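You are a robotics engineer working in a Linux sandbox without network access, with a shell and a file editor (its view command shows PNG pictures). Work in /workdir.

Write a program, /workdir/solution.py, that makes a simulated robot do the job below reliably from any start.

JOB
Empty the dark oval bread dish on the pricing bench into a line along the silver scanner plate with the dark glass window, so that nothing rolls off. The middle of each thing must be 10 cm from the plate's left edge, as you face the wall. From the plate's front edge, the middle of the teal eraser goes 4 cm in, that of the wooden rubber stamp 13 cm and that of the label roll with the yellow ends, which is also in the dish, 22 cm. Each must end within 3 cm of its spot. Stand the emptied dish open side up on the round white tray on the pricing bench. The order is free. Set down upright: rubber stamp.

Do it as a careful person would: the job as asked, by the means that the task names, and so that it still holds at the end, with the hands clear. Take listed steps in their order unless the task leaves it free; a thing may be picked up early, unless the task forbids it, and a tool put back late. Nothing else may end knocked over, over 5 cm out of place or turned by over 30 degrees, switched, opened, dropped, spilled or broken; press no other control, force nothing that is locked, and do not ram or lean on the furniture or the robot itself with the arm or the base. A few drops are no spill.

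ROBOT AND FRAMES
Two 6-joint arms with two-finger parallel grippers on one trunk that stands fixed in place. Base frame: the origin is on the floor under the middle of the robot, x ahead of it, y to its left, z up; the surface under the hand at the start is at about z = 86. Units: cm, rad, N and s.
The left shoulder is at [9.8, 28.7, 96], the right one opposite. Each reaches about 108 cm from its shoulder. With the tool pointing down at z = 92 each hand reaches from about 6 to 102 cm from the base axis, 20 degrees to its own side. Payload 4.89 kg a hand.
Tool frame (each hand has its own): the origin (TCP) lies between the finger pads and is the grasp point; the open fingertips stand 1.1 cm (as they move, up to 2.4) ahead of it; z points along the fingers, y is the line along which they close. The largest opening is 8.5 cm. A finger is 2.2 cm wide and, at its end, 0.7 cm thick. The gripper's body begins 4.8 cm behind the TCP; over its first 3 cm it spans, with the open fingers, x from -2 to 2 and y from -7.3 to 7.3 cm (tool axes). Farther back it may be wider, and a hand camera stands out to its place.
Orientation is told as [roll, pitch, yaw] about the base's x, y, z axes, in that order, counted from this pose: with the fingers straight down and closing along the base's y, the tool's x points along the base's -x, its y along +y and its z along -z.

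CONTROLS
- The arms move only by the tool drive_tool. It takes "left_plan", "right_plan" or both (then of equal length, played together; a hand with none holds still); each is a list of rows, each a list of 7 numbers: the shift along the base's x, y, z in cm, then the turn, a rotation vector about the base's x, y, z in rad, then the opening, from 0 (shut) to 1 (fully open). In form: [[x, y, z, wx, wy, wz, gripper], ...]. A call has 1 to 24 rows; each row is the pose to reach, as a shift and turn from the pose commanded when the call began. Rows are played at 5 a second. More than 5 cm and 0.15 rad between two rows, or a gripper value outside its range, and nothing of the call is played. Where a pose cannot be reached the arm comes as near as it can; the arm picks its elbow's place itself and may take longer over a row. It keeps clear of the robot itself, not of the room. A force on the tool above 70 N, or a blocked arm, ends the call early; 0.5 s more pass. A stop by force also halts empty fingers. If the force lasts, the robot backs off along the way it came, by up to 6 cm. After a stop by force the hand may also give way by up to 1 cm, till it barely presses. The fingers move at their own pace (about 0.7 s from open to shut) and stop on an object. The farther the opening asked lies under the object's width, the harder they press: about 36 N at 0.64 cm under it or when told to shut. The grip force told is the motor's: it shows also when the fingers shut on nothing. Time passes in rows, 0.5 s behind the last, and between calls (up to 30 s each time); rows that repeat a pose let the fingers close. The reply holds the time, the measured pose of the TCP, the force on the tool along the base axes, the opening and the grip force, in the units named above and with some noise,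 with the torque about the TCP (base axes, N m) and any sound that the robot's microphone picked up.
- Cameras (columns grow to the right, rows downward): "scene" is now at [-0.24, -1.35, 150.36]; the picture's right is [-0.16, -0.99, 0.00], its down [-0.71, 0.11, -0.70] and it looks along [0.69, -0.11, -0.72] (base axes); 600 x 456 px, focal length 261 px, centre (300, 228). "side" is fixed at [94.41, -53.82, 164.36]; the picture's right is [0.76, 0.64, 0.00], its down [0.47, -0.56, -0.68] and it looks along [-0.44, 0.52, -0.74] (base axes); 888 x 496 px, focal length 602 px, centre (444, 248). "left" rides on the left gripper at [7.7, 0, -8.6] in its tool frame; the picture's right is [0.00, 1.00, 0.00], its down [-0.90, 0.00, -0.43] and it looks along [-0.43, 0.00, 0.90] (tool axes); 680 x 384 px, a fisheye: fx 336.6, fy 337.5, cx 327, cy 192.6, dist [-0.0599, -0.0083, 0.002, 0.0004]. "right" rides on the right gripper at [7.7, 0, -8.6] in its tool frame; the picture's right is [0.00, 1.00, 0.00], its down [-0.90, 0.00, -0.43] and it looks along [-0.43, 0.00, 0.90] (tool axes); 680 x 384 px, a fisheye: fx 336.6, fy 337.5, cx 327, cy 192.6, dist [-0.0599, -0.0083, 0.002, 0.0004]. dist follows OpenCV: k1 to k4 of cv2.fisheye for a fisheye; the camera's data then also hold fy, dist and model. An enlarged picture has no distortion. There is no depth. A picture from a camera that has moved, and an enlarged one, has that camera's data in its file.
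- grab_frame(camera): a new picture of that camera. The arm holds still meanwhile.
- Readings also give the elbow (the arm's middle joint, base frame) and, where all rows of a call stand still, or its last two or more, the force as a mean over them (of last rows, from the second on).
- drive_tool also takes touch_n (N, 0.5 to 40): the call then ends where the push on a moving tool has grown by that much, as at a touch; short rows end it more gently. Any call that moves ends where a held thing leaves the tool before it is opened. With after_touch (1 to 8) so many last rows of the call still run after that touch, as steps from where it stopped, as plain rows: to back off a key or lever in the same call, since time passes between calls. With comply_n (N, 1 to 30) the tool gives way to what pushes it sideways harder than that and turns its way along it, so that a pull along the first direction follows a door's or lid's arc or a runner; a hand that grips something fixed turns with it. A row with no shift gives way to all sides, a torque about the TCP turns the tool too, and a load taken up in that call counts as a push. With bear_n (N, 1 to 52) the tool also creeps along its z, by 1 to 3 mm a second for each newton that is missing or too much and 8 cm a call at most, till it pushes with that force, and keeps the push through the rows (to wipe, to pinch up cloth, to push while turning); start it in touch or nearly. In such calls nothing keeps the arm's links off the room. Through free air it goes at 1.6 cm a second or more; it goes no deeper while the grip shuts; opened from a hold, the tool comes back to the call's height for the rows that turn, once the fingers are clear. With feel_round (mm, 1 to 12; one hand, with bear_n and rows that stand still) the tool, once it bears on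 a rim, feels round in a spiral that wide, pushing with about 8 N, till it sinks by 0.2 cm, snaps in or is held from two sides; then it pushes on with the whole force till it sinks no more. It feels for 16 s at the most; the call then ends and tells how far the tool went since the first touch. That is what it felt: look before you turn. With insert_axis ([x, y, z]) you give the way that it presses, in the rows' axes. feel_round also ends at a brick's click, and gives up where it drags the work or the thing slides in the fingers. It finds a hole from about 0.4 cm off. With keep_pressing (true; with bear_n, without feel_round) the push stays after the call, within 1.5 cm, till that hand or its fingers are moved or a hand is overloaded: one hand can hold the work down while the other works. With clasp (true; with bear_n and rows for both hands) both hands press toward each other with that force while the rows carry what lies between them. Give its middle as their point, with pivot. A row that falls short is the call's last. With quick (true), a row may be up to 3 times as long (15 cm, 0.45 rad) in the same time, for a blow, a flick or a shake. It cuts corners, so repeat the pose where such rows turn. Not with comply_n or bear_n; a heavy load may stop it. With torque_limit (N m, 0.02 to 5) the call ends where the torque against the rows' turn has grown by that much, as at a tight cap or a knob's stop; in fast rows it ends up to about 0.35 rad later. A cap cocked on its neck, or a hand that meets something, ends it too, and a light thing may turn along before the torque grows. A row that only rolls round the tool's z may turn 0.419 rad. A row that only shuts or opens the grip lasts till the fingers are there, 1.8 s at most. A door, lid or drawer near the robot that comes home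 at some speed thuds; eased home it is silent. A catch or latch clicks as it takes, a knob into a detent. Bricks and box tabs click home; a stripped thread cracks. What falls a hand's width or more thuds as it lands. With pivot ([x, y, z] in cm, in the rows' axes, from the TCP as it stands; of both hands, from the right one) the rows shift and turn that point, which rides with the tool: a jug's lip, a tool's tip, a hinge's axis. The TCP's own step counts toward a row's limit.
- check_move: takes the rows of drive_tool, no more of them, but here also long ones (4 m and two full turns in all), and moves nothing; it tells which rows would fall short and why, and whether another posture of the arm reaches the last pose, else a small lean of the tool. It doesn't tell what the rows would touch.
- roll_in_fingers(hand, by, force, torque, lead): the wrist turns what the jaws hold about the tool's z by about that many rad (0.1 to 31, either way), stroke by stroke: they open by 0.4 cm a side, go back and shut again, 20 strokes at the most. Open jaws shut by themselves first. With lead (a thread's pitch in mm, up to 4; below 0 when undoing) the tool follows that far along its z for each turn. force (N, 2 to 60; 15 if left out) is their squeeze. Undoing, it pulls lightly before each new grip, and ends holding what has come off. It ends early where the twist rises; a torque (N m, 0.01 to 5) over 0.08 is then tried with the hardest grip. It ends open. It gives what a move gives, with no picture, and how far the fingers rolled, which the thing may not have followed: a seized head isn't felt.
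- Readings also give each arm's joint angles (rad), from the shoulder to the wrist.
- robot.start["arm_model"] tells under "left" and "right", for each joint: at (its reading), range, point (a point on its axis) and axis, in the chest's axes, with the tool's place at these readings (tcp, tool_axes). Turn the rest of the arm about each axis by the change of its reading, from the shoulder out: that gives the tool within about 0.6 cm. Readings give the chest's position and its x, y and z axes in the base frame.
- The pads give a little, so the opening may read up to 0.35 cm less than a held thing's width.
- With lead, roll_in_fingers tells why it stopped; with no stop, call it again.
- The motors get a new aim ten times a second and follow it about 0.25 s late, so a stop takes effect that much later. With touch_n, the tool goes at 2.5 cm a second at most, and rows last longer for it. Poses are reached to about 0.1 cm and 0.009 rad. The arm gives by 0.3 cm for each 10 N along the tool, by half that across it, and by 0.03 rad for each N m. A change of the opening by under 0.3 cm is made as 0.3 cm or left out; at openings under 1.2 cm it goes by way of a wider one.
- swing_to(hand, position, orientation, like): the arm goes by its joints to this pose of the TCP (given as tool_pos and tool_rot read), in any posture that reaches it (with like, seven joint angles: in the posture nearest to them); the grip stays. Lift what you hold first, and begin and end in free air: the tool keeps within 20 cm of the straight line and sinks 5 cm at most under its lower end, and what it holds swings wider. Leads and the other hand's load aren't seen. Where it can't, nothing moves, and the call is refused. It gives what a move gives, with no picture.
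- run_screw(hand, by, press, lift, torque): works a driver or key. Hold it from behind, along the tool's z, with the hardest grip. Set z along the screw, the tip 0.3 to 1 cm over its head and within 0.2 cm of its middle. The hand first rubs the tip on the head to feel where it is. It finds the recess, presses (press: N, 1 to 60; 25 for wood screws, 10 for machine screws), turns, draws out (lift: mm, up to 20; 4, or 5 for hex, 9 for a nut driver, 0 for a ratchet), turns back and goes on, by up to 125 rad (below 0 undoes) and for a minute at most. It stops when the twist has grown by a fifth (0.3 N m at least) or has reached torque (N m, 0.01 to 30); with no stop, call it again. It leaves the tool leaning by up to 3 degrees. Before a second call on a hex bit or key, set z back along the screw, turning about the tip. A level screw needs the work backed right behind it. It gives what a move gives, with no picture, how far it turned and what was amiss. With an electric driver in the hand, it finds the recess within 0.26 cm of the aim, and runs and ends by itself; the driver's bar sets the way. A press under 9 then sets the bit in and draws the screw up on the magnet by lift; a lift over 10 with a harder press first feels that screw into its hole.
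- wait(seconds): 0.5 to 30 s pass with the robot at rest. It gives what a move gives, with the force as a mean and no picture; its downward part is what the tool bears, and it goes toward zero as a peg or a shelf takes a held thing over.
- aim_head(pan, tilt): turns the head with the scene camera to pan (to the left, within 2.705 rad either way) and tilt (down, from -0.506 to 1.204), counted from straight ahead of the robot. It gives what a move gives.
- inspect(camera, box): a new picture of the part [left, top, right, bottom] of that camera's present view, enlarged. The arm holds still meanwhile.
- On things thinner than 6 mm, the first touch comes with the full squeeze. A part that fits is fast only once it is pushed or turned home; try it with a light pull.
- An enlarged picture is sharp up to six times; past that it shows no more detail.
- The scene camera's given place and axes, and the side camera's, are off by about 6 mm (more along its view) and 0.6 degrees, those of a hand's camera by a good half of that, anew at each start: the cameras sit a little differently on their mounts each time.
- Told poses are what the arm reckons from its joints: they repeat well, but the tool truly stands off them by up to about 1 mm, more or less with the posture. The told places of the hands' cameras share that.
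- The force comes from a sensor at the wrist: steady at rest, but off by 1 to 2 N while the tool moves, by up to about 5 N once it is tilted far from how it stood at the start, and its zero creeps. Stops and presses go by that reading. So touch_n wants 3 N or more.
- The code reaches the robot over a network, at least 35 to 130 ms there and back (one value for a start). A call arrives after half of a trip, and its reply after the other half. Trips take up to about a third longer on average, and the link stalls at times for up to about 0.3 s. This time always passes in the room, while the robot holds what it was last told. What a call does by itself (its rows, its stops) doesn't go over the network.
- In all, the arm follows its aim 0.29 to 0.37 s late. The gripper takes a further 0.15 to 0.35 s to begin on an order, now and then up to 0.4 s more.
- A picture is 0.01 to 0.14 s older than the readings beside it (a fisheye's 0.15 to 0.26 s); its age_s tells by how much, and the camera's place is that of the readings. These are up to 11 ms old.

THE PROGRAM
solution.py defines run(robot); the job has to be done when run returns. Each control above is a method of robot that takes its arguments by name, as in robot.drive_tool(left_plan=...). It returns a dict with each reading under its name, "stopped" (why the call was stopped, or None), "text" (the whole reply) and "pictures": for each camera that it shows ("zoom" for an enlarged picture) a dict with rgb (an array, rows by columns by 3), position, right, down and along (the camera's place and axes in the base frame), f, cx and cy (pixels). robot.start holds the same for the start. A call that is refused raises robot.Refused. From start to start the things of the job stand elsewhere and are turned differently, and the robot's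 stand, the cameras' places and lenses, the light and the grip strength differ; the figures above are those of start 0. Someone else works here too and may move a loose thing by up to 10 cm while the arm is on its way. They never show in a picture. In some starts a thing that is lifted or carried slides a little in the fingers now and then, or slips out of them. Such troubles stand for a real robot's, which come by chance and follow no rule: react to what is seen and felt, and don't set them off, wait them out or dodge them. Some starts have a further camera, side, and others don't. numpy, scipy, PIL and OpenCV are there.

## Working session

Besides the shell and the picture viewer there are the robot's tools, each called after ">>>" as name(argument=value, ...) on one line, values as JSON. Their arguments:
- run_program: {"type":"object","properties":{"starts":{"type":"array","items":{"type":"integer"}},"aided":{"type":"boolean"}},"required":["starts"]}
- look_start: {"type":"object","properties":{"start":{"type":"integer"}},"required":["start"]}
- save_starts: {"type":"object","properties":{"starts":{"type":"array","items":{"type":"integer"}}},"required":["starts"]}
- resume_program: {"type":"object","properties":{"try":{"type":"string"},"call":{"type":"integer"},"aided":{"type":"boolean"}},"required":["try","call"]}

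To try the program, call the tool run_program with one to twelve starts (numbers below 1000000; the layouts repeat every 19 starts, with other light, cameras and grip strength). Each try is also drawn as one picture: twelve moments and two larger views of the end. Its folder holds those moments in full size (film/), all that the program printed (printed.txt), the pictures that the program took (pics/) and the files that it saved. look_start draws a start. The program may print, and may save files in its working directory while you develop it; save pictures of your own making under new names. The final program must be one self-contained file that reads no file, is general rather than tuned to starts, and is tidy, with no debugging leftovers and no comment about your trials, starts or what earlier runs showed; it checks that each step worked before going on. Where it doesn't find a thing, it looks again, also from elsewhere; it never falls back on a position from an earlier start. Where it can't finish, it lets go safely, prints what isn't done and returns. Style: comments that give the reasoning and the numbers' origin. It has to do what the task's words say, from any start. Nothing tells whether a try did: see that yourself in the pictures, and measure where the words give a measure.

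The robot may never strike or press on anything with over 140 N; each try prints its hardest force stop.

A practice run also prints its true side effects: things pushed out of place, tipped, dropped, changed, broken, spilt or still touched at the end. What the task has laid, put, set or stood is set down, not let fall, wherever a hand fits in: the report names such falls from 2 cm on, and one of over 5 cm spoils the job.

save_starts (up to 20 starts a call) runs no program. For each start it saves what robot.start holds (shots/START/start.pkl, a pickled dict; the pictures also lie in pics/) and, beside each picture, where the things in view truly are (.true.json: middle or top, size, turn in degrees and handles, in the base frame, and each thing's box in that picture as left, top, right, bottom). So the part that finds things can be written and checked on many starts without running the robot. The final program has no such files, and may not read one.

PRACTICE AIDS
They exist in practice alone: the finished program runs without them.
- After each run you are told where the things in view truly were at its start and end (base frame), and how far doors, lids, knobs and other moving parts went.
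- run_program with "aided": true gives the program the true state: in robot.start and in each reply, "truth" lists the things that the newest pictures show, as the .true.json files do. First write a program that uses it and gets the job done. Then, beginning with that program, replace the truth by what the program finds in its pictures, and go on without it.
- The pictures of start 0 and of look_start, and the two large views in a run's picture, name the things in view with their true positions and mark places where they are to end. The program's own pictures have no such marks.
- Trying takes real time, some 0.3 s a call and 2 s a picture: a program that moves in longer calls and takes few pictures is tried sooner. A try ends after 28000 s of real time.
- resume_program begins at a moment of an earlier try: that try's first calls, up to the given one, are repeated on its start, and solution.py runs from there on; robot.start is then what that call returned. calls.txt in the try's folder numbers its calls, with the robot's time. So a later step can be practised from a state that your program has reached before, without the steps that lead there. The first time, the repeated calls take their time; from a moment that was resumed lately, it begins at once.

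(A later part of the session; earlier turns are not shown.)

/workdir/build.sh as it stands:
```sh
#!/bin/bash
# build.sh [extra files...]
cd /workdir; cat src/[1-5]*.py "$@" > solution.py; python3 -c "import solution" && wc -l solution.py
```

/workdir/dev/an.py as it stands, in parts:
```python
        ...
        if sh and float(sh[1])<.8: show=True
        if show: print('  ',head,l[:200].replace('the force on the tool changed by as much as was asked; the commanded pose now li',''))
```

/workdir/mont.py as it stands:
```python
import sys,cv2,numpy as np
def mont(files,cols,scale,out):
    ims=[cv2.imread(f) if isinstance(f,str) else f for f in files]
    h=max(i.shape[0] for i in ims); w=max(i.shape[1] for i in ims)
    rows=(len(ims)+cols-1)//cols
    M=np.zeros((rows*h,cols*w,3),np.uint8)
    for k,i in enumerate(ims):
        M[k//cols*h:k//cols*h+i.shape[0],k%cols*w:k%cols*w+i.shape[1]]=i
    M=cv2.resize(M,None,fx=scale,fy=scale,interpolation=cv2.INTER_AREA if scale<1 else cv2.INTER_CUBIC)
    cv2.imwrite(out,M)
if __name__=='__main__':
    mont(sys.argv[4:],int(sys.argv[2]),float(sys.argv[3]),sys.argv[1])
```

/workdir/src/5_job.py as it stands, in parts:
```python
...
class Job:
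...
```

View /workdir/runs/018_start107/film.png

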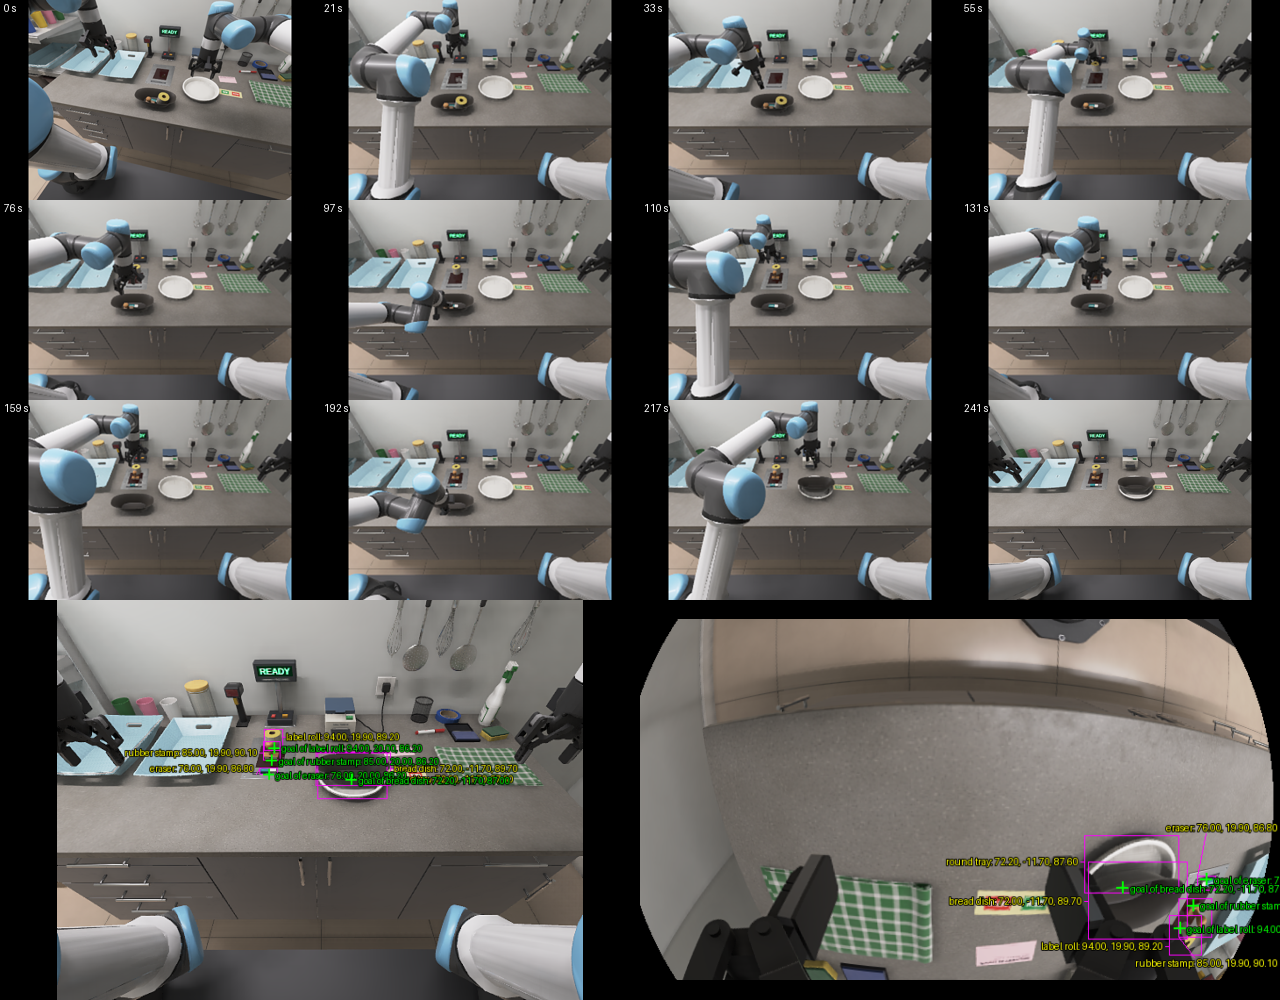

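>>> run_program(starts=[112,113,114,115,116,117,118,4711,52003,310007,654321,999001])

```text
start 112: the program ran to its end; ended at 256 s after 129 calls; force stops 0; side effects: none; picture: runs/019_start112/film.png
truly, at the start (base frame, cm): label roll middle [49.0, 12.1, 90.1], turned -88.0 degrees; scanner plate top [81.0, 20.0, 86.2], turned -90.0 degrees; rubber stamp middle [46.9, 19.7, 90.3], turned -99.0 degrees; eraser middle [49.4, 17.7, 87.0], turned -97.0 degrees; bread dish middle [49.0, 17.0, 89.4], turned -90.0 degrees; round tray middle [45.8, -22.9, 87.6], turned -175.0 degrees; promotion sticker middle [69.2, -29.5, 86.1], turned -94.0 degrees; backing card middle [69.0, -33.0, 86.0], turned -94.0 degrees; promotion sticker middle [68.8, -36.5, 86.1], turned -94.0 degrees; print key middle [96.3, -12.8, 94.9], slid to -0.0 (shut 0.0, open 0.3)
truly, at the end (base frame, cm): label roll middle [89.0, 20.0, 89.2], turned -105.0 degrees; scanner plate top [81.0, 20.0, 86.2], turned -90.0 degrees; rubber stamp middle [80.1, 20.0, 90.1], turned -90.0 degrees; eraser middle [71.0, 19.9, 86.8], turned -89.0 degrees; bread dish middle [45.6, -22.9, 89.7], turned -90.0 degrees; round tray middle [45.8, -22.9, 87.6], turned -175.0 degrees; promotion sticker middle [68.8, -36.5, 86.1], turned -94.0 degrees; backing card middle [69.0, -33.0, 86.0], turned -94.0 degrees
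truly, parts that move: print key slides from 0 (shut) to 3 (open) mm: -0 at the start, -0 to -0 on the way, -0 at the end; barcode scanner trigger turns from 0 (shut) to 12 (open) degrees: -0 at the start, -0 to -0 on the way, -0 at the end; price checker switch turns from -12 (shut) to 12 (open) degrees: 12 at the start, 12 to 12 on the way, 12 at the end; clear key slides from 0 (shut) to 3 (open) mm: -0 at the start, -0 to -0 on the way, -0 at the end; printer lid turns from 0 (shut) to 95 (open) degrees: -0 at the start, -0 to -0 on the way, -0 at the end; left stock cupboard door turns from 0 (shut) to 108 (open) degrees: 0 at the start, 0 to 0 on the way, 0 at the end; right stock cupboard door turns from 0 (shut) to 108 (open) degrees: 0 at the start, 0 to 0 on the way, 0 at the end
Done: all four things were seen in their places.

start 113: the program ran to its end; ended at 249 s after 129 calls; force stops 0; side effects: none; picture: runs/019_start113/film.png
truly, at the start (base frame, cm): label roll middle [49.0, 12.1, 90.1], turned -88.0 degrees; scanner plate top [81.0, 20.0, 86.2], turned -90.0 degrees; rubber stamp middle [46.9, 19.7, 90.3], turned -99.0 degrees; eraser middle [49.4, 17.7, 87.0], turned -97.0 degrees; bread dish middle [49.0, 17.0, 89.4], turned -90.0 degrees; round tray middle [48.6, -18.9, 87.6], turned -7.0 degrees; promotion sticker middle [69.2, -29.5, 86.1], turned -94.0 degrees; backing card middle [69.0, -33.0, 86.0], turned -94.0 degrees; promotion sticker middle [68.7, -36.5, 86.1], turned -94.0 degrees; woven tray middle [83.0, 52.5, 89.1], turned -88.0 degrees; delivery docket middle [85.0, -33.0, 86.0], turned -86.0 degrees
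truly, at the end (base frame, cm): label roll middle [89.0, 20.0, 89.2], turned -93.0 degrees; scanner plate top [81.0, 20.0, 86.2], turned -90.0 degrees; rubber stamp middle [80.0, 20.0, 90.1], turned -90.0 degrees; eraser middle [71.0, 20.0, 86.8], turned -90.0 degrees; bread dish middle [48.5, -18.9, 89.7], turned -90.0 degrees; round tray middle [48.6, -18.9, 87.6], turned -7.0 degrees; promotion sticker middle [68.7, -36.5, 86.1], turned -94.0 degrees; backing card middle [69.0, -33.0, 86.0], turned -94.0 degrees
truly, parts that move: barcode scanner trigger turns from 0 (shut) to 12 (open) degrees: -0 at the start, -0 to -0 on the way, -0 at the end; price checker switch turns from -12 (shut) to 12 (open) degrees: 12 at the start, 12 to 12 on the way, 12 at the end; clear key slides from 0 (shut) to 3 (open) mm: -0 at the start, -0 to -0 on the way, -0 at the end; print key slides from 0 (shut) to 3 (open) mm: -0 at the start, -0 to -0 on the way, -0 at the end; printer lid turns from 0 (shut) to 95 (open) degrees: -0 at the start, -0 to -0 on the way, -0 at the end; left stock cupboard door turns from 0 (shut) to 108 (open) degrees: 0 at the start, 0 to 0 on the way, 0 at the end; right stock cupboard door turns from 0 (shut) to 108 (open) degrees: 0 at the start, 0 to 0 on the way, 0 at the end
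Done: all four things were seen in their places.

start 114: the program ran to its end; ended at 264 s after 129 calls; force stops 0; side effects: none; picture: runs/019_start114/film.png
truly, at the start (base frame, cm): label roll middle [44.0, 12.0, 90.1], turned -89.0 degrees; scanner plate top [76.0, 20.0, 86.2], turned -90.0 degrees; rubber stamp middle [40.8, 20.1, 90.5], turned -98.0 degrees; eraser middle [44.3, 17.3, 87.0], turned -94.0 degrees; bread dish middle [44.0, 17.0, 89.4], turned -90.0 degrees; round tray middle [44.4, -23.5, 87.6], turned 169.0 degrees; promotion sticker middle [64.2, -29.5, 86.1], turned -94.0 degrees; backing card middle [64.0, -33.0, 86.0], turned -94.0 degrees
truly, at the end (base frame, cm): label roll middle [83.9, 20.0, 89.2], turned -97.0 degrees; scanner plate top [76.0, 20.0, 86.2], turned -90.0 degrees; rubber stamp middle [75.0, 20.0, 90.1], turned -94.0 degrees; eraser middle [66.1, 20.0, 86.8], turned -90.0 degrees; bread dish middle [44.4, -23.5, 89.7], turned -90.0 degrees; round tray middle [44.4, -23.5, 87.6], turned 169.0 degrees; promotion sticker middle [63.8, -36.5, 86.1], turned -94.0 degrees; backing card middle [64.0, -33.0, 86.0], turned -94.0 degrees; promotion sticker middle [64.2, -29.5, 86.1], turned -94.0 degrees
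truly, parts that move: barcode scanner trigger turns from 0 (shut) to 12 (open) degrees: -0 at the start, -0 to -0 on the way, -0 at the end; price checker switch turns from -12 (shut) to 12 (open) degrees: 12 at the start, 12 to 12 on the way, 12 at the end; clear key slides from 0 (shut) to 3 (open) mm: -0 at the start, -0 to -0 on the way, -0 at the end; print key slides from 0 (shut) to 3 (open) mm: -0 at the start, -0 to -0 on the way, -0 at the end; printer lid turns from 0 (shut) to 95 (open) degrees: -0 at the start, -0 to -0 on the way, -0 at the end; left stock cupboard door turns from 0 (shut) to 108 (open) degrees: 0 at the start, 0 to 0 on the way, 0 at the end; right stock cupboard door turns from 0 (shut) to 108 (open) degrees: 0 at the start, 0 to 0 on the way, 0 at the end
Done: all four things were seen in their places.

start 115: the program ran to its end; ended at 258 s after 129 calls; force stops 0; side effects: none; picture: runs/019_start115/film.png
truly, at the start (base frame, cm): label roll middle [49.0, 7.0, 90.1], turned -89.0 degrees; scanner plate top [81.0, 15.0, 86.2], turned -90.0 degrees; rubber stamp middle [45.8, 15.1, 90.5], turned -98.0 degrees; eraser middle [49.3, 12.3, 87.0], turned -94.0 degrees; bread dish middle [49.0, 12.0, 89.4], turned -90.0 degrees; round tray middle [52.2, -24.9, 87.6], turned -89.0 degrees; promotion sticker middle [69.2, -34.5, 86.1], turned -94.0 degrees; backing card middle [69.0, -38.0, 86.0], turned -94.0 degrees; woven tray middle [83.0, 47.5, 89.1], turned -87.0 degrees; promotion sticker middle [68.8, -41.5, 86.1], turned -94.0 degrees
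truly, at the end (base frame, cm): label roll middle [89.1, 15.0, 89.2], turned -89.0 degrees; scanner plate top [81.0, 15.0, 86.2], turned -90.0 degrees; rubber stamp middle [80.0, 15.0, 90.1], turned -91.0 degrees; eraser middle [71.0, 15.0, 86.8], turned -90.0 degrees; bread dish middle [52.1, -25.0, 89.7], turned -90.0 degrees; round tray middle [52.2, -24.9, 87.6], turned -89.0 degrees; promotion sticker middle [68.8, -41.5, 86.1], turned -94.0 degrees; backing card middle [69.0, -38.0, 86.0], turned -94.0 degrees; promotion sticker middle [69.2, -34.5, 86.1], turned -94.0 degrees
truly, parts that move: barcode scanner trigger turns from 0 (shut) to 12 (open) degrees: -0 at the start, -0 to -0 on the way, -0 at the end; price checker switch turns from -12 (shut) to 12 (open) degrees: 12 at the start, 12 to 12 on the way, 12 at the end; clear key slides from 0 (shut) to 3 (open) mm: -0 at the start, -0 to -0 on the way, -0 at the end; print key slides from 0 (shut) to 3 (open) mm: -0 at the start, -0 to -0 on the way, -0 at the end; printer lid turns from 0 (shut) to 95 (open) degrees: -0 at the start, -0 to -0 on the way, -0 at the end; left stock cupboard door turns from 0 (shut) to 108 (open) degrees: 0 at the start, 0 to 0 on the way, 0 at the end; right stock cupboard door turns from 0 (shut) to 108 (open) degrees: 0 at the start, 0 to 0 on the way, 0 at the end
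Done: all four things were seen in their places.

start 116: the program ran to its end; ended at 263 s after 129 calls; force stops 0; side effects: none; picture: runs/019_start116/film.png
truly, at the start (base frame, cm): label roll middle [44.0, 12.1, 90.1], turned -88.0 degrees; scanner plate top [76.0, 20.0, 86.2], turned -90.0 degrees; rubber stamp middle [41.9, 19.7, 90.3], turned -99.0 degrees; eraser middle [44.4, 17.7, 87.0], turned -97.0 degrees; bread dish middle [44.0, 17.0, 89.4], turned -90.0 degrees; round tray middle [42.9, -29.4, 87.6], turned -15.0 degrees; promotion sticker middle [64.2, -29.5, 86.1], turned -94.0 degrees; backing card middle [64.0, -33.0, 86.0], turned -94.0 degrees; promotion sticker middle [63.8, -36.5, 86.1], turned -94.0 degrees; print key middle [91.3, -12.8, 94.9], slid to -0.0 (shut 0.0, open 0.3); delivery docket middle [80.0, -33.0, 86.0], turned -86.0 degrees; woven tray middle [78.0, 52.5, 89.1], turned -87.0 degrees
truly, at the end (base frame, cm): label roll middle [84.0, 19.9, 89.2], turned -90.0 degrees; scanner plate top [76.0, 20.0, 86.2], turned -90.0 degrees; rubber stamp middle [75.0, 20.0, 90.1], turned -90.0 degrees; eraser middle [65.9, 20.1, 86.8], turned -90.0 degrees; bread dish middle [42.8, -29.4, 89.7], turned -90.0 degrees; round tray middle [42.9, -29.4, 87.6], turned -15.0 degrees; promotion sticker middle [63.8, -36.5, 86.1], turned -94.0 degrees; backing card middle [64.0, -33.0, 86.0], turned -94.0 degrees; promotion sticker middle [64.2, -29.5, 86.1], turned -94.0 degrees
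truly, parts that move: print key slides from 0 (shut) to 3 (open) mm: -0 at the start, -0 to -0 on the way, -0 at the end; barcode scanner trigger turns from 0 (shut) to 12 (open) degrees: -0 at the start, -0 to -0 on the way, -0 at the end; price checker switch turns from -12 (shut) to 12 (open) degrees: 12 at the start, 12 to 12 on the way, 12 at the end; clear key slides from 0 (shut) to 3 (open) mm: -0 at the start, -0 to -0 on the way, -0 at the end; printer lid turns from 0 (shut) to 95 (open) degrees: -0 at the start, -0 to -0 on the way, -0 at the end; left stock cupboard door turns from 0 (shut) to 108 (open) degrees: 0 at the start, 0 to 0 on the way, 0 at the end; right stock cupboard door turns from 0 (shut) to 108 (open) degrees: 0 at the start, 0 to 0 on the way, 0 at the end
Done: all four things were seen in their places.

start 117: the program ran to its end; ended at 253 s after 129 calls; force stops 0; side effects: none; picture: runs/019_start117/film.png
truly, at the start (base frame, cm): label roll middle [49.0, 7.1, 90.1], turned -88.0 degrees; scanner plate top [81.0, 15.0, 86.2], turned -90.0 degrees; rubber stamp middle [46.9, 14.7, 90.3], turned -99.0 degrees; eraser middle [49.4, 12.7, 87.0], turned -97.0 degrees; bread dish middle [49.0, 12.0, 89.4], turned -90.0 degrees; round tray middle [48.1, -35.1, 87.6], turned 118.0 degrees; promotion sticker middle [69.2, -34.5, 86.1], turned -94.0 degrees; backing card middle [69.0, -38.0, 86.0], turned -94.0 degrees; promotion sticker middle [68.7, -41.5, 86.1], turned -94.0 degrees
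truly, at the end (base frame, cm): label roll middle [89.1, 15.0, 89.2], turned -89.0 degrees; scanner plate top [81.0, 15.0, 86.2], turned -90.0 degrees; rubber stamp middle [80.0, 14.9, 90.1], turned -90.0 degrees; eraser middle [71.0, 14.9, 86.8], turned -90.0 degrees; bread dish middle [47.9, -35.1, 89.7], turned -90.0 degrees; round tray middle [48.1, -35.1, 87.6], turned 118.0 degrees; promotion sticker middle [68.7, -41.5, 86.1], turned -94.0 degrees; backing card middle [69.0, -38.0, 86.0], turned -94.0 degrees; promotion sticker middle [69.2, -34.5, 86.1], turned -94.0 degrees
truly, parts that move: barcode scanner trigger turns from 0 (shut) to 12 (open) degrees: -0 at the start, -0 to -0 on the way, -0 at the end; price checker switch turns from -12 (shut) to 12 (open) degrees: 12 at the start, 12 to 12 on the way, 12 at the end; clear key slides from 0 (shut) to 3 (open) mm: -0 at the start, -0 to -0 on the way, -0 at the end; print key slides from 0 (shut) to 3 (open) mm: -0 at the start, -0 to -0 on the way, -0 at the end; printer lid turns from 0 (shut) to 95 (open) degrees: -0 at the start, -0 to -0 on the way, -0 at the end; left stock cupboard door turns from 0 (shut) to 108 (open) degrees: 0 at the start, 0 to 0 on the way, 0 at the end; right stock cupboard door turns from 0 (shut) to 108 (open) degrees: 0 at the start, 0 to 0 on the way, 0 at the end
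Done: all four things were seen in their places.

start 118: the program ran to its end; ended at 833 s after 437 calls; force stops 0; side effects: none; picture: runs/019_start118/film.png
truly, at the start (base frame, cm): label roll middle [49.0, 17.0, 90.1], turned -89.0 degrees; scanner plate top [81.0, 25.0, 86.2], turned -90.0 degrees; rubber stamp middle [45.8, 25.1, 90.5], turned -98.0 degrees; eraser middle [49.3, 22.3, 87.0], turned -94.0 degrees; bread dish middle [49.0, 22.0, 89.4], turned -90.0 degrees; round tray middle [47.5, -12.9, 87.6], turned 151.0 degrees; woven tray middle [83.0, 57.5, 89.1], turned -87.0 degrees; promotion sticker middle [69.2, -24.5, 86.1], turned -94.0 degrees; backing card middle [69.0, -28.0, 86.0], turned -94.0 degrees; promotion sticker middle [68.8, -31.5, 86.1], turned -94.0 degrees
truly, at the end (base frame, cm): label roll middle [89.0, 24.9, 89.2], turned -90.0 degrees; scanner plate top [81.0, 25.0, 86.2], turned -90.0 degrees; rubber stamp middle [74.0, 39.6, 88.2], turned 70.0 degrees; eraser middle [71.0, 24.9, 86.8], turned -90.0 degrees; bread dish middle [47.3, -12.8, 89.7], turned -90.0 degrees; round tray middle [47.5, -12.9, 87.6], turned 151.0 degrees; promotion sticker middle [68.8, -31.5, 86.1], turned -94.0 degrees
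truly, parts that move: barcode scanner trigger turns from 0 (shut) to 12 (open) degrees: -0 at the start, -0 to -0 on the way, -0 at the end; price checker switch turns from -12 (shut) to 12 (open) degrees: 12 at the start, 12 to 12 on the way, 12 at the end; clear key slides from 0 (shut) to 3 (open) mm: -0 at the start, -0 to -0 on the way, -0 at the end; print key slides from 0 (shut) to 3 (open) mm: -0 at the start, -0 to -0 on the way, -0 at the end; printer lid turns from 0 (shut) to 95 (open) degrees: -0 at the start, -0 to -0 on the way, -0 at the end; left stock cupboard door turns from 0 (shut) to 108 (open) degrees: 0 at the start, 0 to 0 on the way, 0 at the end; top label chest drawer slides from 0 (shut) to 655 (open) mm: 0 at the start, 0 to 0 on the way, 0 at the end; right stock cupboard door turns from 0 (shut) to 108 (open) degrees: 0 at the start, 0 to 0 on the way, 0 at the end
The rubber stamp slipped; looking for it.
The rubber stamp was not where it had been seen, or was not caught; looking again.
The rubber stamp was not where it had been seen, or was not caught; looking again.
The rubber stamp was not where it had been seen, or was not caught; looking again.
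The rubber stamp was not where it had been seen, or was not caught; looking again.
The rubber stamp was not where it had been seen, or was not caught; looking again.
The rubber stamp was not where it had been seen, or was not caught; looking again.
Left for now: the rubber stamp would not stay on its place.
The rubber stamp was not where it had been seen, or was not caught; looking again.
The rubber stamp was not where it had been seen, or was not caught; looking again.
The rubber stamp was not where it had been seen, or was not caught; looking again.
The rubber stamp was not where it had been seen, or was not caught; looking again.
The rubber stamp was not where it had been seen, or was not caught; looking again.
The rubber stamp was not where it had been seen, or was not caught; looking again.
The rubber stamp was not where it had been seen, or was not caught; looking again.
Left for now: the rubber stamp would not stay on its place.
The rubber stamp was not where it had been seen, or was not caught; looking again.
The rubber stamp was not where it had been seen, or was not caught; looking again.
The rubber stamp was not where it had been seen, or was not caught; looking again.
The rubber stamp was not where it had been seen, or was not caught; looking again.
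The rubber stamp was not where it had been seen, or was not caught; looking again.
The rubber stamp was not where it had been seen, or was not caught; looking again.
The rubber stamp was not where it had been seen, or was not caught; looking again.
Left for now: the rubber stamp would not stay on its place.
Not done: rubber stamp.

start 4711: the program ran to its end; ended at 266 s after 129 calls; force stops 0; side effects: none; picture: runs/019_start4711/film.png
truly, at the start (base frame, cm): label roll middle [49.0, 12.0, 90.1], turned -89.0 degrees; scanner plate top [81.0, 20.0, 86.2], turned -90.0 degrees; rubber stamp middle [45.8, 20.0, 90.5], turned -98.0 degrees; eraser middle [49.3, 17.3, 87.0], turned -94.0 degrees; bread dish middle [49.0, 17.0, 89.4], turned -90.0 degrees; round tray middle [48.6, -18.9, 87.6], turned -7.0 degrees; woven tray middle [83.0, 52.5, 89.1], turned -88.0 degrees
truly, at the end (base frame, cm): label roll middle [88.9, 20.0, 89.2], turned -79.0 degrees; scanner plate top [81.0, 20.0, 86.2], turned -90.0 degrees; rubber stamp middle [80.1, 20.0, 90.1], turned -90.0 degrees; eraser middle [71.1, 20.0, 86.8], turned -90.0 degrees; bread dish middle [48.5, -19.0, 89.7], turned -90.0 degrees; round tray middle [48.6, -18.9, 87.6], turned -7.0 degrees; promotion sticker middle [68.7, -36.5, 86.1], turned -94.0 degrees; backing card middle [69.0, -33.0, 86.0], turned -94.0 degrees
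truly, parts that move: barcode scanner trigger turns from 0 (shut) to 12 (open) degrees: -0 at the start, -0 to -0 on the way, -0 at the end; price checker switch turns from -12 (shut) to 12 (open) degrees: 12 at the start, 12 to 12 on the way, 12 at the end; clear key slides from 0 (shut) to 3 (open) mm: -0 at the start, -0 to -0 on the way, -0 at the end; print key slides from 0 (shut) to 3 (open) mm: -0 at the start, -0 to -0 on the way, -0 at the end; printer lid turns from 0 (shut) to 95 (open) degrees: -0 at the start, -0 to -0 on the way, -0 at the end; left stock cupboard door turns from 0 (shut) to 108 (open) degrees: 0 at the start, 0 to 0 on the way, 0 at the end; right stock cupboard door turns from 0 (shut) to 108 (open) degrees: 0 at the start, 0 to 0 on the way, 0 at the end
Done: all four things were seen in their places.

start 52003: the program ran to its end; ended at 255 s after 129 calls; force stops 0; side effects: none; picture: runs/019_start52003/film.png
truly, at the start (base frame, cm): label roll middle [44.0, 12.1, 90.1], turned -88.0 degrees; scanner plate top [76.0, 20.0, 86.2], turned -90.0 degrees; rubber stamp middle [41.9, 19.7, 90.3], turned -99.0 degrees; eraser middle [44.4, 17.7, 87.0], turned -97.0 degrees; bread dish middle [44.0, 17.0, 89.4], turned -90.0 degrees; round tray middle [44.4, -23.5, 87.6], turned 169.0 degrees; woven tray middle [78.0, 52.5, 89.1], turned -87.0 degrees; promotion sticker middle [64.2, -29.5, 86.1], turned -94.0 degrees; backing card middle [64.0, -33.0, 86.0], turned -94.0 degrees; barcode scanner trigger middle [100.6, 37.5, 98.5], turned to -0.0 degrees (shut 0.0, open 12.0); top label chest drawer middle [64.4, 71.7, 74.1], slid to 0.0 (shut 0.0, open 65.5); promotion sticker middle [63.8,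 -36.5, 86.1], turned -94.0 degrees; barcode scanner middle [104.0, 37.5, 95.6], turned -90.0 degrees
truly, at the end (base frame, cm): label roll middle [84.0, 19.9, 89.2], turned -90.0 degrees; scanner plate top [76.0, 20.0, 86.2], turned -90.0 degrees; rubber stamp middle [74.9, 19.9, 90.1], turned -90.0 degrees; eraser middle [66.0, 20.0, 86.8], turned -90.0 degrees; bread dish middle [44.2, -23.5, 89.7], turned -90.0 degrees; round tray middle [44.4, -23.5, 87.6], turned 169.0 degrees; promotion sticker middle [63.8, -36.5, 86.1], turned -94.0 degrees; backing card middle [64.0, -33.0, 86.0], turned -94.0 degrees; promotion sticker middle [64.2, -29.5, 86.1], turned -94.0 degrees
truly, parts that move: barcode scanner trigger turns from 0 (shut) to 12 (open) degrees: -0 at the start, -0 to -0 on the way, -0 at the end; top label chest drawer slides from 0 (shut) to 655 (open) mm: 0 at the start, 0 to 0 on the way, 0 at the end; price checker switch turns from -12 (shut) to 12 (open) degrees: 12 at the start, 12 to 12 on the way, 12 at the end; clear key slides from 0 (shut) to 3 (open) mm: -0 at the start, -0 to -0 on the way, -0 at the end; print key slides from 0 (shut) to 3 (open) mm: -0 at the start, -0 to -0 on the way, -0 at the end; printer lid turns from 0 (shut) to 95 (open) degrees: -0 at the start, -0 to -0 on the way, -0 at the end; left stock cupboard door turns from 0 (shut) to 108 (open) degrees: 0 at the start, 0 to 0 on the way, 0 at the end; right stock cupboard door turns from 0 (shut) to 108 (open) degrees: 0 at the start, 0 to 0 on the way, 0 at the end
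Done: all four things were seen in their places.

start 310007: the program ran to its end; ended at 260 s after 129 calls; force stops 0; side effects: none; picture: runs/019_start310007/film.png
truly, at the start (base frame, cm): label roll middle [49.0, 7.1, 90.1], turned -88.0 degrees; scanner plate top [81.0, 15.0, 86.2], turned -90.0 degrees; rubber stamp middle [46.9, 14.7, 90.3], turned -99.0 degrees; eraser middle [49.4, 12.7, 87.0], turned -97.0 degrees; bread dish middle [49.0, 12.0, 89.4], turned -90.0 degrees; round tray middle [48.1, -35.1, 87.6], turned 118.0 degrees; promotion sticker middle [69.2, -34.5, 86.1], turned -94.0 degrees; backing card middle [69.0, -38.0, 86.0], turned -94.0 degrees; promotion sticker middle [68.8, -41.5, 86.1], turned -94.0 degrees; woven tray middle [83.0, 47.5, 89.1], turned -87.0 degrees
truly, at the end (base frame, cm): label roll middle [89.1, 15.0, 89.2], turned -90.0 degrees; scanner plate top [81.0, 15.0, 86.2], turned -90.0 degrees; rubber stamp middle [80.0, 15.0, 90.1], turned -94.0 degrees; eraser middle [71.0, 14.8, 86.8], turned -90.0 degrees; bread dish middle [48.0, -35.0, 89.7], turned -89.0 degrees; round tray middle [48.1, -35.1, 87.6], turned 118.0 degrees; promotion sticker middle [68.8, -41.5, 86.1], turned -94.0 degrees; backing card middle [69.0, -38.0, 86.0], turned -94.0 degrees; promotion sticker middle [69.2, -34.5, 86.1], turned -94.0 degrees
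truly, parts that move: barcode scanner trigger turns from 0 (shut) to 12 (open) degrees: -0 at the start, -0 to -0 on the way, -0 at the end; price checker switch turns from -12 (shut) to 12 (open) degrees: 12 at the start, 12 to 12 on the way, 12 at the end; clear key slides from 0 (shut) to 3 (open) mm: -0 at the start, -0 to -0 on the way, -0 at the end; print key slides from 0 (shut) to 3 (open) mm: -0 at the start, -0 to -0 on the way, -0 at the end; printer lid turns from 0 (shut) to 95 (open) degrees: -0 at the start, -0 to -0 on the way, -0 at the end; left stock cupboard door turns from 0 (shut) to 108 (open) degrees: 0 at the start, 0 to 0 on the way, 0 at the end; right stock cupboard door turns from 0 (shut) to 108 (open) degrees: 0 at the start, 0 to 0 on the way, 0 at the end
Done: all four things were seen in their places.

start 654321: the program ran to its end; ended at 244 s after 127 calls; force stops 0; side effects: none; picture: runs/019_start654321/film.png
truly, at the start (base frame, cm): label roll middle [49.0, 12.1, 90.1], turned -88.0 degrees; scanner plate top [81.0, 20.0, 86.2], turned -90.0 degrees; rubber stamp middle [46.9, 19.7, 90.3], turned -99.0 degrees; eraser middle [49.4, 17.7, 87.0], turned -97.0 degrees; bread dish middle [49.0, 17.0, 89.4], turned -90.0 degrees; round tray middle [48.6, -18.9, 87.6], turned -7.0 degrees; promotion sticker middle [69.2, -29.5, 86.1], turned -94.0 degrees; backing card middle [69.0, -33.0, 86.0], turned -94.0 degrees
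truly, at the end (base frame, cm): label roll middle [89.0, 20.1, 89.2], turned -96.0 degrees; scanner plate top [81.0, 20.0, 86.2], turned -90.0 degrees; rubber stamp middle [80.0, 20.0, 90.1], turned -90.0 degrees; eraser middle [71.0, 20.0, 86.8], turned -90.0 degrees; bread dish middle [48.4, -18.9, 89.7], turned -90.0 degrees; round tray middle [48.6, -18.9, 87.6], turned -7.0 degrees; promotion sticker middle [68.8, -36.5, 86.1], turned -94.0 degrees; backing card middle [69.0, -33.0, 86.0], turned -94.0 degrees
truly, parts that move: barcode scanner trigger turns from 0 (shut) to 12 (open) degrees: -0 at the start, -0 to -0 on the way, -0 at the end; price checker switch turns from -12 (shut) to 12 (open) degrees: 12 at the start, 12 to 12 on the way, 12 at the end; clear key slides from 0 (shut) to 3 (open) mm: -0 at the start, -0 to -0 on the way, -0 at the end; print key slides from 0 (shut) to 3 (open) mm: -0 at the start, -0 to -0 on the way, -0 at the end; printer lid turns from 0 (shut) to 95 (open) degrees: -0 at the start, -0 to -0 on the way, -0 at the end; left stock cupboard door turns from 0 (shut) to 108 (open) degrees: 0 at the start, 0 to 0 on the way, 0 at the end; right stock cupboard door turns from 0 (shut) to 108 (open) degrees: 0 at the start, 0 to 0 on the way, 0 at the end
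Done: all four things were seen in their places.

start 999001: the program ran to its end; ended at 252 s after 129 calls; force stops 0; side effects: none; picture: runs/019_start999001/film.png
truly, at the start (base frame, cm): label roll middle [44.0, 12.1, 90.1], turned -88.0 degrees; scanner plate top [76.0, 20.0, 86.2], turned -90.0 degrees; rubber stamp middle [41.9, 19.7, 90.3], turned -99.0 degrees; eraser middle [44.4, 17.7, 87.0], turned -97.0 degrees; bread dish middle [44.0, 17.0, 89.4], turned -90.0 degrees; round tray middle [44.4, -23.5, 87.6], turned 169.0 degrees; promotion sticker middle [64.2, -29.5, 86.1], turned -94.0 degrees; backing card middle [64.0, -33.0, 86.0], turned -94.0 degrees
truly, at the end (base frame, cm): label roll middle [84.0, 19.9, 89.2], turned -91.0 degrees; scanner plate top [76.0, 20.0, 86.2], turned -90.0 degrees; rubber stamp middle [75.0, 20.0, 90.1], turned -90.0 degrees; eraser middle [66.0, 20.0, 86.8], turned -90.0 degrees; bread dish middle [44.4, -23.4, 89.7], turned -90.0 degrees; round tray middle [44.4, -23.5, 87.6], turned 169.0 degrees; promotion sticker middle [63.8, -36.5, 86.1], turned -94.0 degrees; backing card middle [64.0, -33.0, 86.0], turned -94.0 degrees; promotion sticker middle [64.2, -29.5, 86.1], turned -94.0 degrees
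truly, parts that move: barcode scanner trigger turns from 0 (shut) to 12 (open) degrees: -0 at the start, -0 to -0 on the way, -0 at the end; price checker switch turns from -12 (shut) to 12 (open) degrees: 12 at the start, 12 to 12 on the way, 12 at the end; clear key slides from 0 (shut) to 3 (open) mm: -0 at the start, -0 to -0 on the way, -0 at the end; print key slides from 0 (shut) to 3 (open) mm: -0 at the start, -0 to -0 on the way, -0 at the end; printer lid turns from 0 (shut) to 95 (open) degrees: -0 at the start, -0 to -0 on the way, -0 at the end; left stock cupboard door turns from 0 (shut) to 108 (open) degrees: 0 at the start, 0 to 0 on the way, 0 at the end; right stock cupboard door turns from 0 (shut) to 108 (open) degrees: 0 at the start, 0 to 0 on the way, 0 at the end
Done: all four things were seen in their places.
```

```bash
cd /workdir && sed -n 44,72p runs/019_start118/calls.txt | tr '\n' ';' | cut -c1-900; echo; ls runs/019_start118/pics/*_zoom.png | sed -n 19,32p | tr '\n' ' '; python3 - <<'E'
import glob,cv2
from mont import mont
f=sorted(glob.glob('/workdir/runs/019_start118/pics/*_zoom.png'))
k=[l.split()[0] for l in open('/workdir/runs/019_start118/calls.txt') if 'inspect' in l]
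ims=[]
for n,p in zip(k,f):
    if 45<=int(n)<=72:
        im=cv2.resize(cv2.imread(p),(330,330)); cv2.putText(im,n,(5,25),0,.8,(0,255,255),2); ims.append(im)
mont(ims[:12],4,1,'/workdir/o_118.png')
E
```

```text
44 90.0 s drive_tool;45 90.1 s check_move;46 90.2 s inspect;47 93.7 s drive_tool;48 96.0 s drive_tool;49 98.2 s drive_tool;50 98.3 s inspect;51 101.4 s drive_tool;52 103.1 s drive_tool;53 106.5 s drive_tool;54 106.6 s inspect;55 110.0 s drive_tool;56 110.1 s inspect;57 113.5 s drive_tool;58 113.6 s inspect;59 117.4 s drive_tool;60 117.5 s inspect;61 120.9 s drive_tool;62 121.0 s inspect;63 124.5 s drive_tool;64 124.5 s inspect;65 126.3 s inspect;66 132.2 s drive_tool;67 134.2 s drive_tool;68 134.2 s check_move;69 134.3 s inspect;70 139.1 s drive_tool;71 141.2 s drive_tool;72 143.2 s drive_tool;

runs/019_start118/pics/059_zoom.png runs/019_start118/pics/064_zoom.png runs/019_start118/pics/069_zoom.png runs/019_start118/pics/072_zoom.png runs/019_start118/pics/074_zoom.png runs/019_start118/pics/077_zoom.png runs/019_start118/pics/079_zoom.png runs/019_start118/pics/082_zoom.png runs/019_start118/pics/083_zoom.png runs/019_start118/pics/088_zoom.png runs/019_start118/pics/095_zoom.png runs/019_start118/pics/098_zoom.png runs/019_start118/pics/100_zoom.png runs/019_start118/pics/101_zoom.png 
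```

View /workdir/o_118.png

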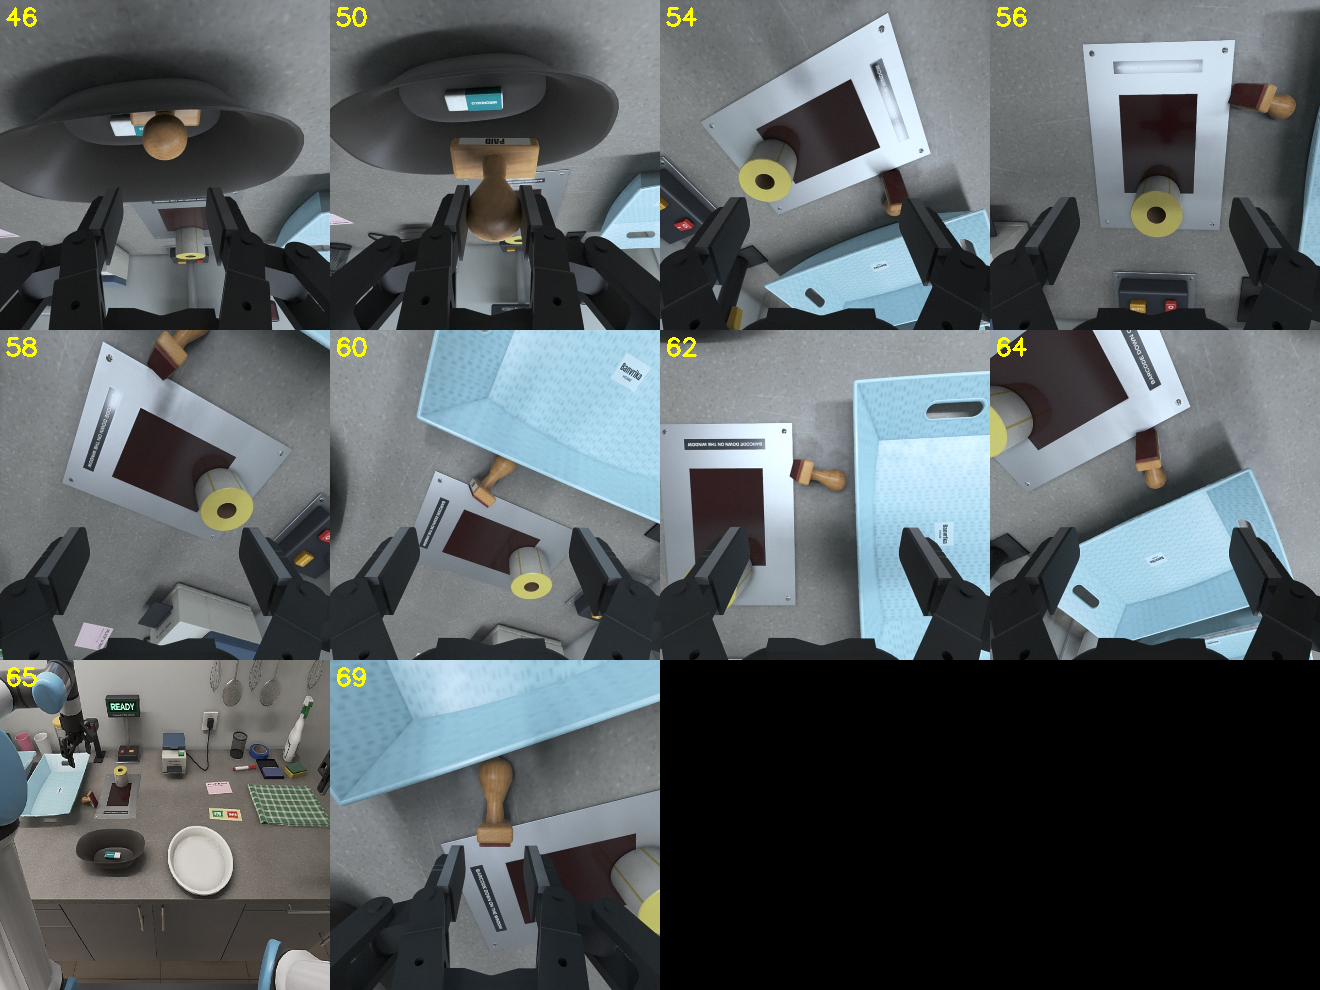

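```bash
cd /workdir && cat > dev/short.py <<'E'

# ---- test only: stop after a few failed takes
_ot2=Job.take; _NT=[0]
def _take2(s,*a):
    r=_ot2(s,*a); _NT[0]+=not r
    if _NT[0]>=4: raise RuntimeError('enough')
    return r
Job.take=_take2
E
./build.sh dev/wrap.py dev/res.py dev/short.py
```

```text
1601 solution.py
```

>>> resume_program(try="019_start118", call=52, aided=true)

```text
start 118: the program ran to its end; ended at 338 s after 120 calls; force stops 0; side effects: none; picture: runs/020_start118/film.png
truly, at the start (base frame, cm): label roll middle [49.0, 17.0, 90.1], turned -89.0 degrees; scanner plate top [81.0, 25.0, 86.2], turned -90.0 degrees; rubber stamp middle [45.8, 25.1, 90.5], turned -98.0 degrees; eraser middle [49.3, 22.3, 87.0], turned -94.0 degrees; bread dish middle [49.0, 22.0, 89.4], turned -90.0 degrees; round tray middle [47.5, -12.9, 87.6], turned 151.0 degrees; woven tray middle [83.0, 57.5, 89.1], turned -87.0 degrees; promotion sticker middle [69.2, -24.5, 86.1], turned -94.0 degrees; backing card middle [69.0, -28.0, 86.0], turned -94.0 degrees; promotion sticker middle [68.8, -31.5, 86.1], turned -94.0 degrees
truly, at the end (base frame, cm): label roll middle [89.0, 24.9, 89.2], turned -90.0 degrees; scanner plate top [81.0, 25.0, 86.2], turned -90.0 degrees; rubber stamp middle [74.6, 39.3, 88.2], turned 73.0 degrees; eraser middle [49.3, 22.3, 87.0], turned -94.0 degrees; bread dish middle [49.0, 22.0, 89.4], turned -90.0 degrees; round tray middle [47.5, -12.9, 87.6], turned 151.0 degrees; promotion sticker middle [68.8, -31.5, 86.1], turned -94.0 degrees
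truly, parts that move: barcode scanner trigger turns from 0 (shut) to 12 (open) degrees: -0 at the start, -0 to -0 on the way, -0 at the end; price checker switch turns from -12 (shut) to 12 (open) degrees: 12 at the start, 12 to 12 on the way, 12 at the end; print key slides from 0 (shut) to 3 (open) mm: -0 at the start, -0 to -0 on the way, -0 at the end; printer lid turns from 0 (shut) to 95 (open) degrees: -0 at the start, -0 to -0 on the way, -0 at the end; left stock cupboard door turns from 0 (shut) to 108 (open) degrees: 0 at the start, 0 to 0 on the way, 0 at the end; clear key slides from 0 (shut) to 3 (open) mm: -0 at the start, -0 to -0 on the way, -0 at the end; top label chest drawer slides from 0 (shut) to 655 (open) mm: 0 at the start, 0 to 0 on the way, 0 at the end
The rubber stamp was not where it had been seen, or was not caught; looking again.
The rubber stamp was not where it had been seen, or was not caught; looking again.
The rubber stamp was not where it had been seen, or was not caught; looking again.
Stopped: enough.
Not done: rubber stamp, eraser, bread dish.
```

```bash
cd /workdir && grep -vE "measure_outline|roll|eraser" runs/020_start118/log.txt | sed 's/the force on the tool changed by as much as was asked; the commanded pose now li//' | cut -c1-190 | tail -48
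```

```text
[ 107.2 #5] find_roughly 
         scanner plate [81.01 24.39 86.  ] yaw -0 tilt 0 ERR [ 0.01 -0.61] (true yaw -90.0 tilt None)
         bread dish [48.68 21.39 86.  ] yaw 90 tilt 0 ERR [-0.32 -0.61  0.  ] (true yaw -90.0 tilt 0)
         round tray [ 46.51 -13.54  86.  ] yaw -0 tilt 0 ERR [-0.99 -0.64] (true yaw 151.0 tilt 0) (2.4s)
[ 132.3 #17] look_for_items 
[ 155.3 #31] look_for_items 
[ 178.6 #39] look_for_items 
[ 190.0 #45] look_for_items 
[ 212.6 #59] look_for_items 
[ 234.5 #67] look_for_items 
         rubber stamp [74.6  39.26 88.33] yaw -105 tilt 110 ERR [-0.2  -0.04  0.13] (true yaw 74.0 tilt 108) (2.6s)
[ 234.5 #68] best_grasp left rubber stamp cost 8.10 own 5.88 open 3.6 rpy [-0.   -0.02 -1.84] at [-1.36  0.   -1.26] (0.1s)
[ 234.5 #68] best_grasp right rubber stamp cost inf  (0.1s)
[ 245.1 #72]   track rubber stamp [74.57 39.29 88.33] yaw -106 tilt 110 ERR [-0.23 -0.01  0.13] (true yaw 74.0 tilt 108) shift [-0.04  0.03  0.  ]
[ 245.1 #72] still_there rubber stamp True (0.1s)
[ 250.0 #73]     drive left 5.0  [74.34, 38.61, 90.06] F [0.1, -0.1, 0.2] w 3.61 
[ 256.0 #76] take left rubber stamp False w 3.61 gf 0.1 F [-0.1, 0.1, -0.2] rot [-0.001, -0.023, -1.838] (0.2s)
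[ 256.0 #76] PRINT The rubber stamp was not where it had been seen, or was not caught; looking again.
[ 265.9 #82] look_for_items 
         rubber stamp [74.54 39.29 88.33] yaw -106 tilt 110 ERR [-0.16 -0.01  0.13] (true yaw 74.0 tilt 108) (1.8s)
[ 265.9 #83] best_grasp left rubber stamp cost 8.22 own 5.88 open 3.6 rpy [0.   0.02 1.29] at [-1.36  0.   -1.26] (0.1s)
[ 265.9 #83] best_grasp right rubber stamp cost inf  (0.1s)
[ 270.0 #86]   track rubber stamp [74.64 39.33 88.33] yaw -106 tilt 110 ERR [-0.06  0.03  0.13] (true yaw 74.0 tilt 108) shift [0.1  0.04 0.  ]
[ 270.0 #86] still_there rubber stamp True (0.1s)
[ 275.0 #87]     drive left 5.0  [74.38, 38.58, 90.08] F [-0.2, -0.4, 0.2] w 3.61 
[ 281.2 #90] take left rubber stamp False w 3.61 gf 0.0 F [-0.1, 0.4, 0.1] rot [0.0, 0.024, 1.293] (0.1s)
[ 281.2 #90] PRINT The rubber stamp was not where it had been seen, or was not caught; looking again.
[ 290.4 #96] look_for_items 
         rubber stamp [74.52 39.29 88.33] yaw -106 tilt 110 ERR [-0.18 -0.01  0.13] (true yaw 74.0 tilt 108) (2.2s)
[ 290.4 #97] best_grasp left rubber stamp cost 9.11 own 5.88 open 3.6 rpy [ 0.   -0.02 -1.85] at [-1.36  0.   -1.26] (0.1s)
[ 290.4 #97] best_grasp right rubber stamp cost inf  (0.1s)
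[ 295.7 #100]   track rubber stamp [74.49 39.32 88.33] yaw -106 tilt 110 ERR [-0.21  0.02  0.13] (true yaw 74.0 tilt 108) shift [-0.03  0.02  0.  ]
[ 295.7 #100] still_there rubber stamp True (0.1s)
[ 300.6 #101]     drive left 5.0  [74.29, 38.6, 90.06] F [-0.1, 0.2, 0.7] w 3.61 
[ 306.8 #104] take left rubber stamp False w 3.61 gf 0.0 F [0.4, 0.0, 0.1] rot [0.0, -0.017, -1.857] (0.1s)
[ 306.8 #104] PRINT The rubber stamp was not where it had been seen, or was not caught; looking again.
[ 316.6 #110] look_for_items 
         rubber stamp [74.46 39.33 88.33] yaw -106 tilt 110 ERR [-0.14  0.03  0.13] (true yaw 74.0 tilt 108) (1.8s)
[ 316.6 #111] best_grasp left rubber stamp cost 9.22 own 5.88 open 3.6 rpy [0.   0.02 1.29] at [-1.36  0.   -1.26] (0.1s)
[ 316.6 #111] best_grasp right rubber stamp cost inf  (0.1s)
[ 320.8 #114]   track rubber stamp [74.53 39.33 88.33] yaw -106 tilt 110 ERR [-0.07  0.03  0.13] (true yaw 74.0 tilt 108) shift [ 0.07 -0.    0.  ]
[ 320.8 #114] still_there rubber stamp True (0.1s)
[ 325.7 #115]     drive left 5.0  [74.27, 38.65, 90.01] F [0.1, -0.1, 0.4] w 3.61 
[ 332.2 #118] take left rubber stamp False w 3.61 gf 0.1 F [-0.2, -0.4, 0.3] rot [-0.001, 0.025, 1.288] (0.1s)
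[ 332.2 #118] PRINT Stopped: enough.
```

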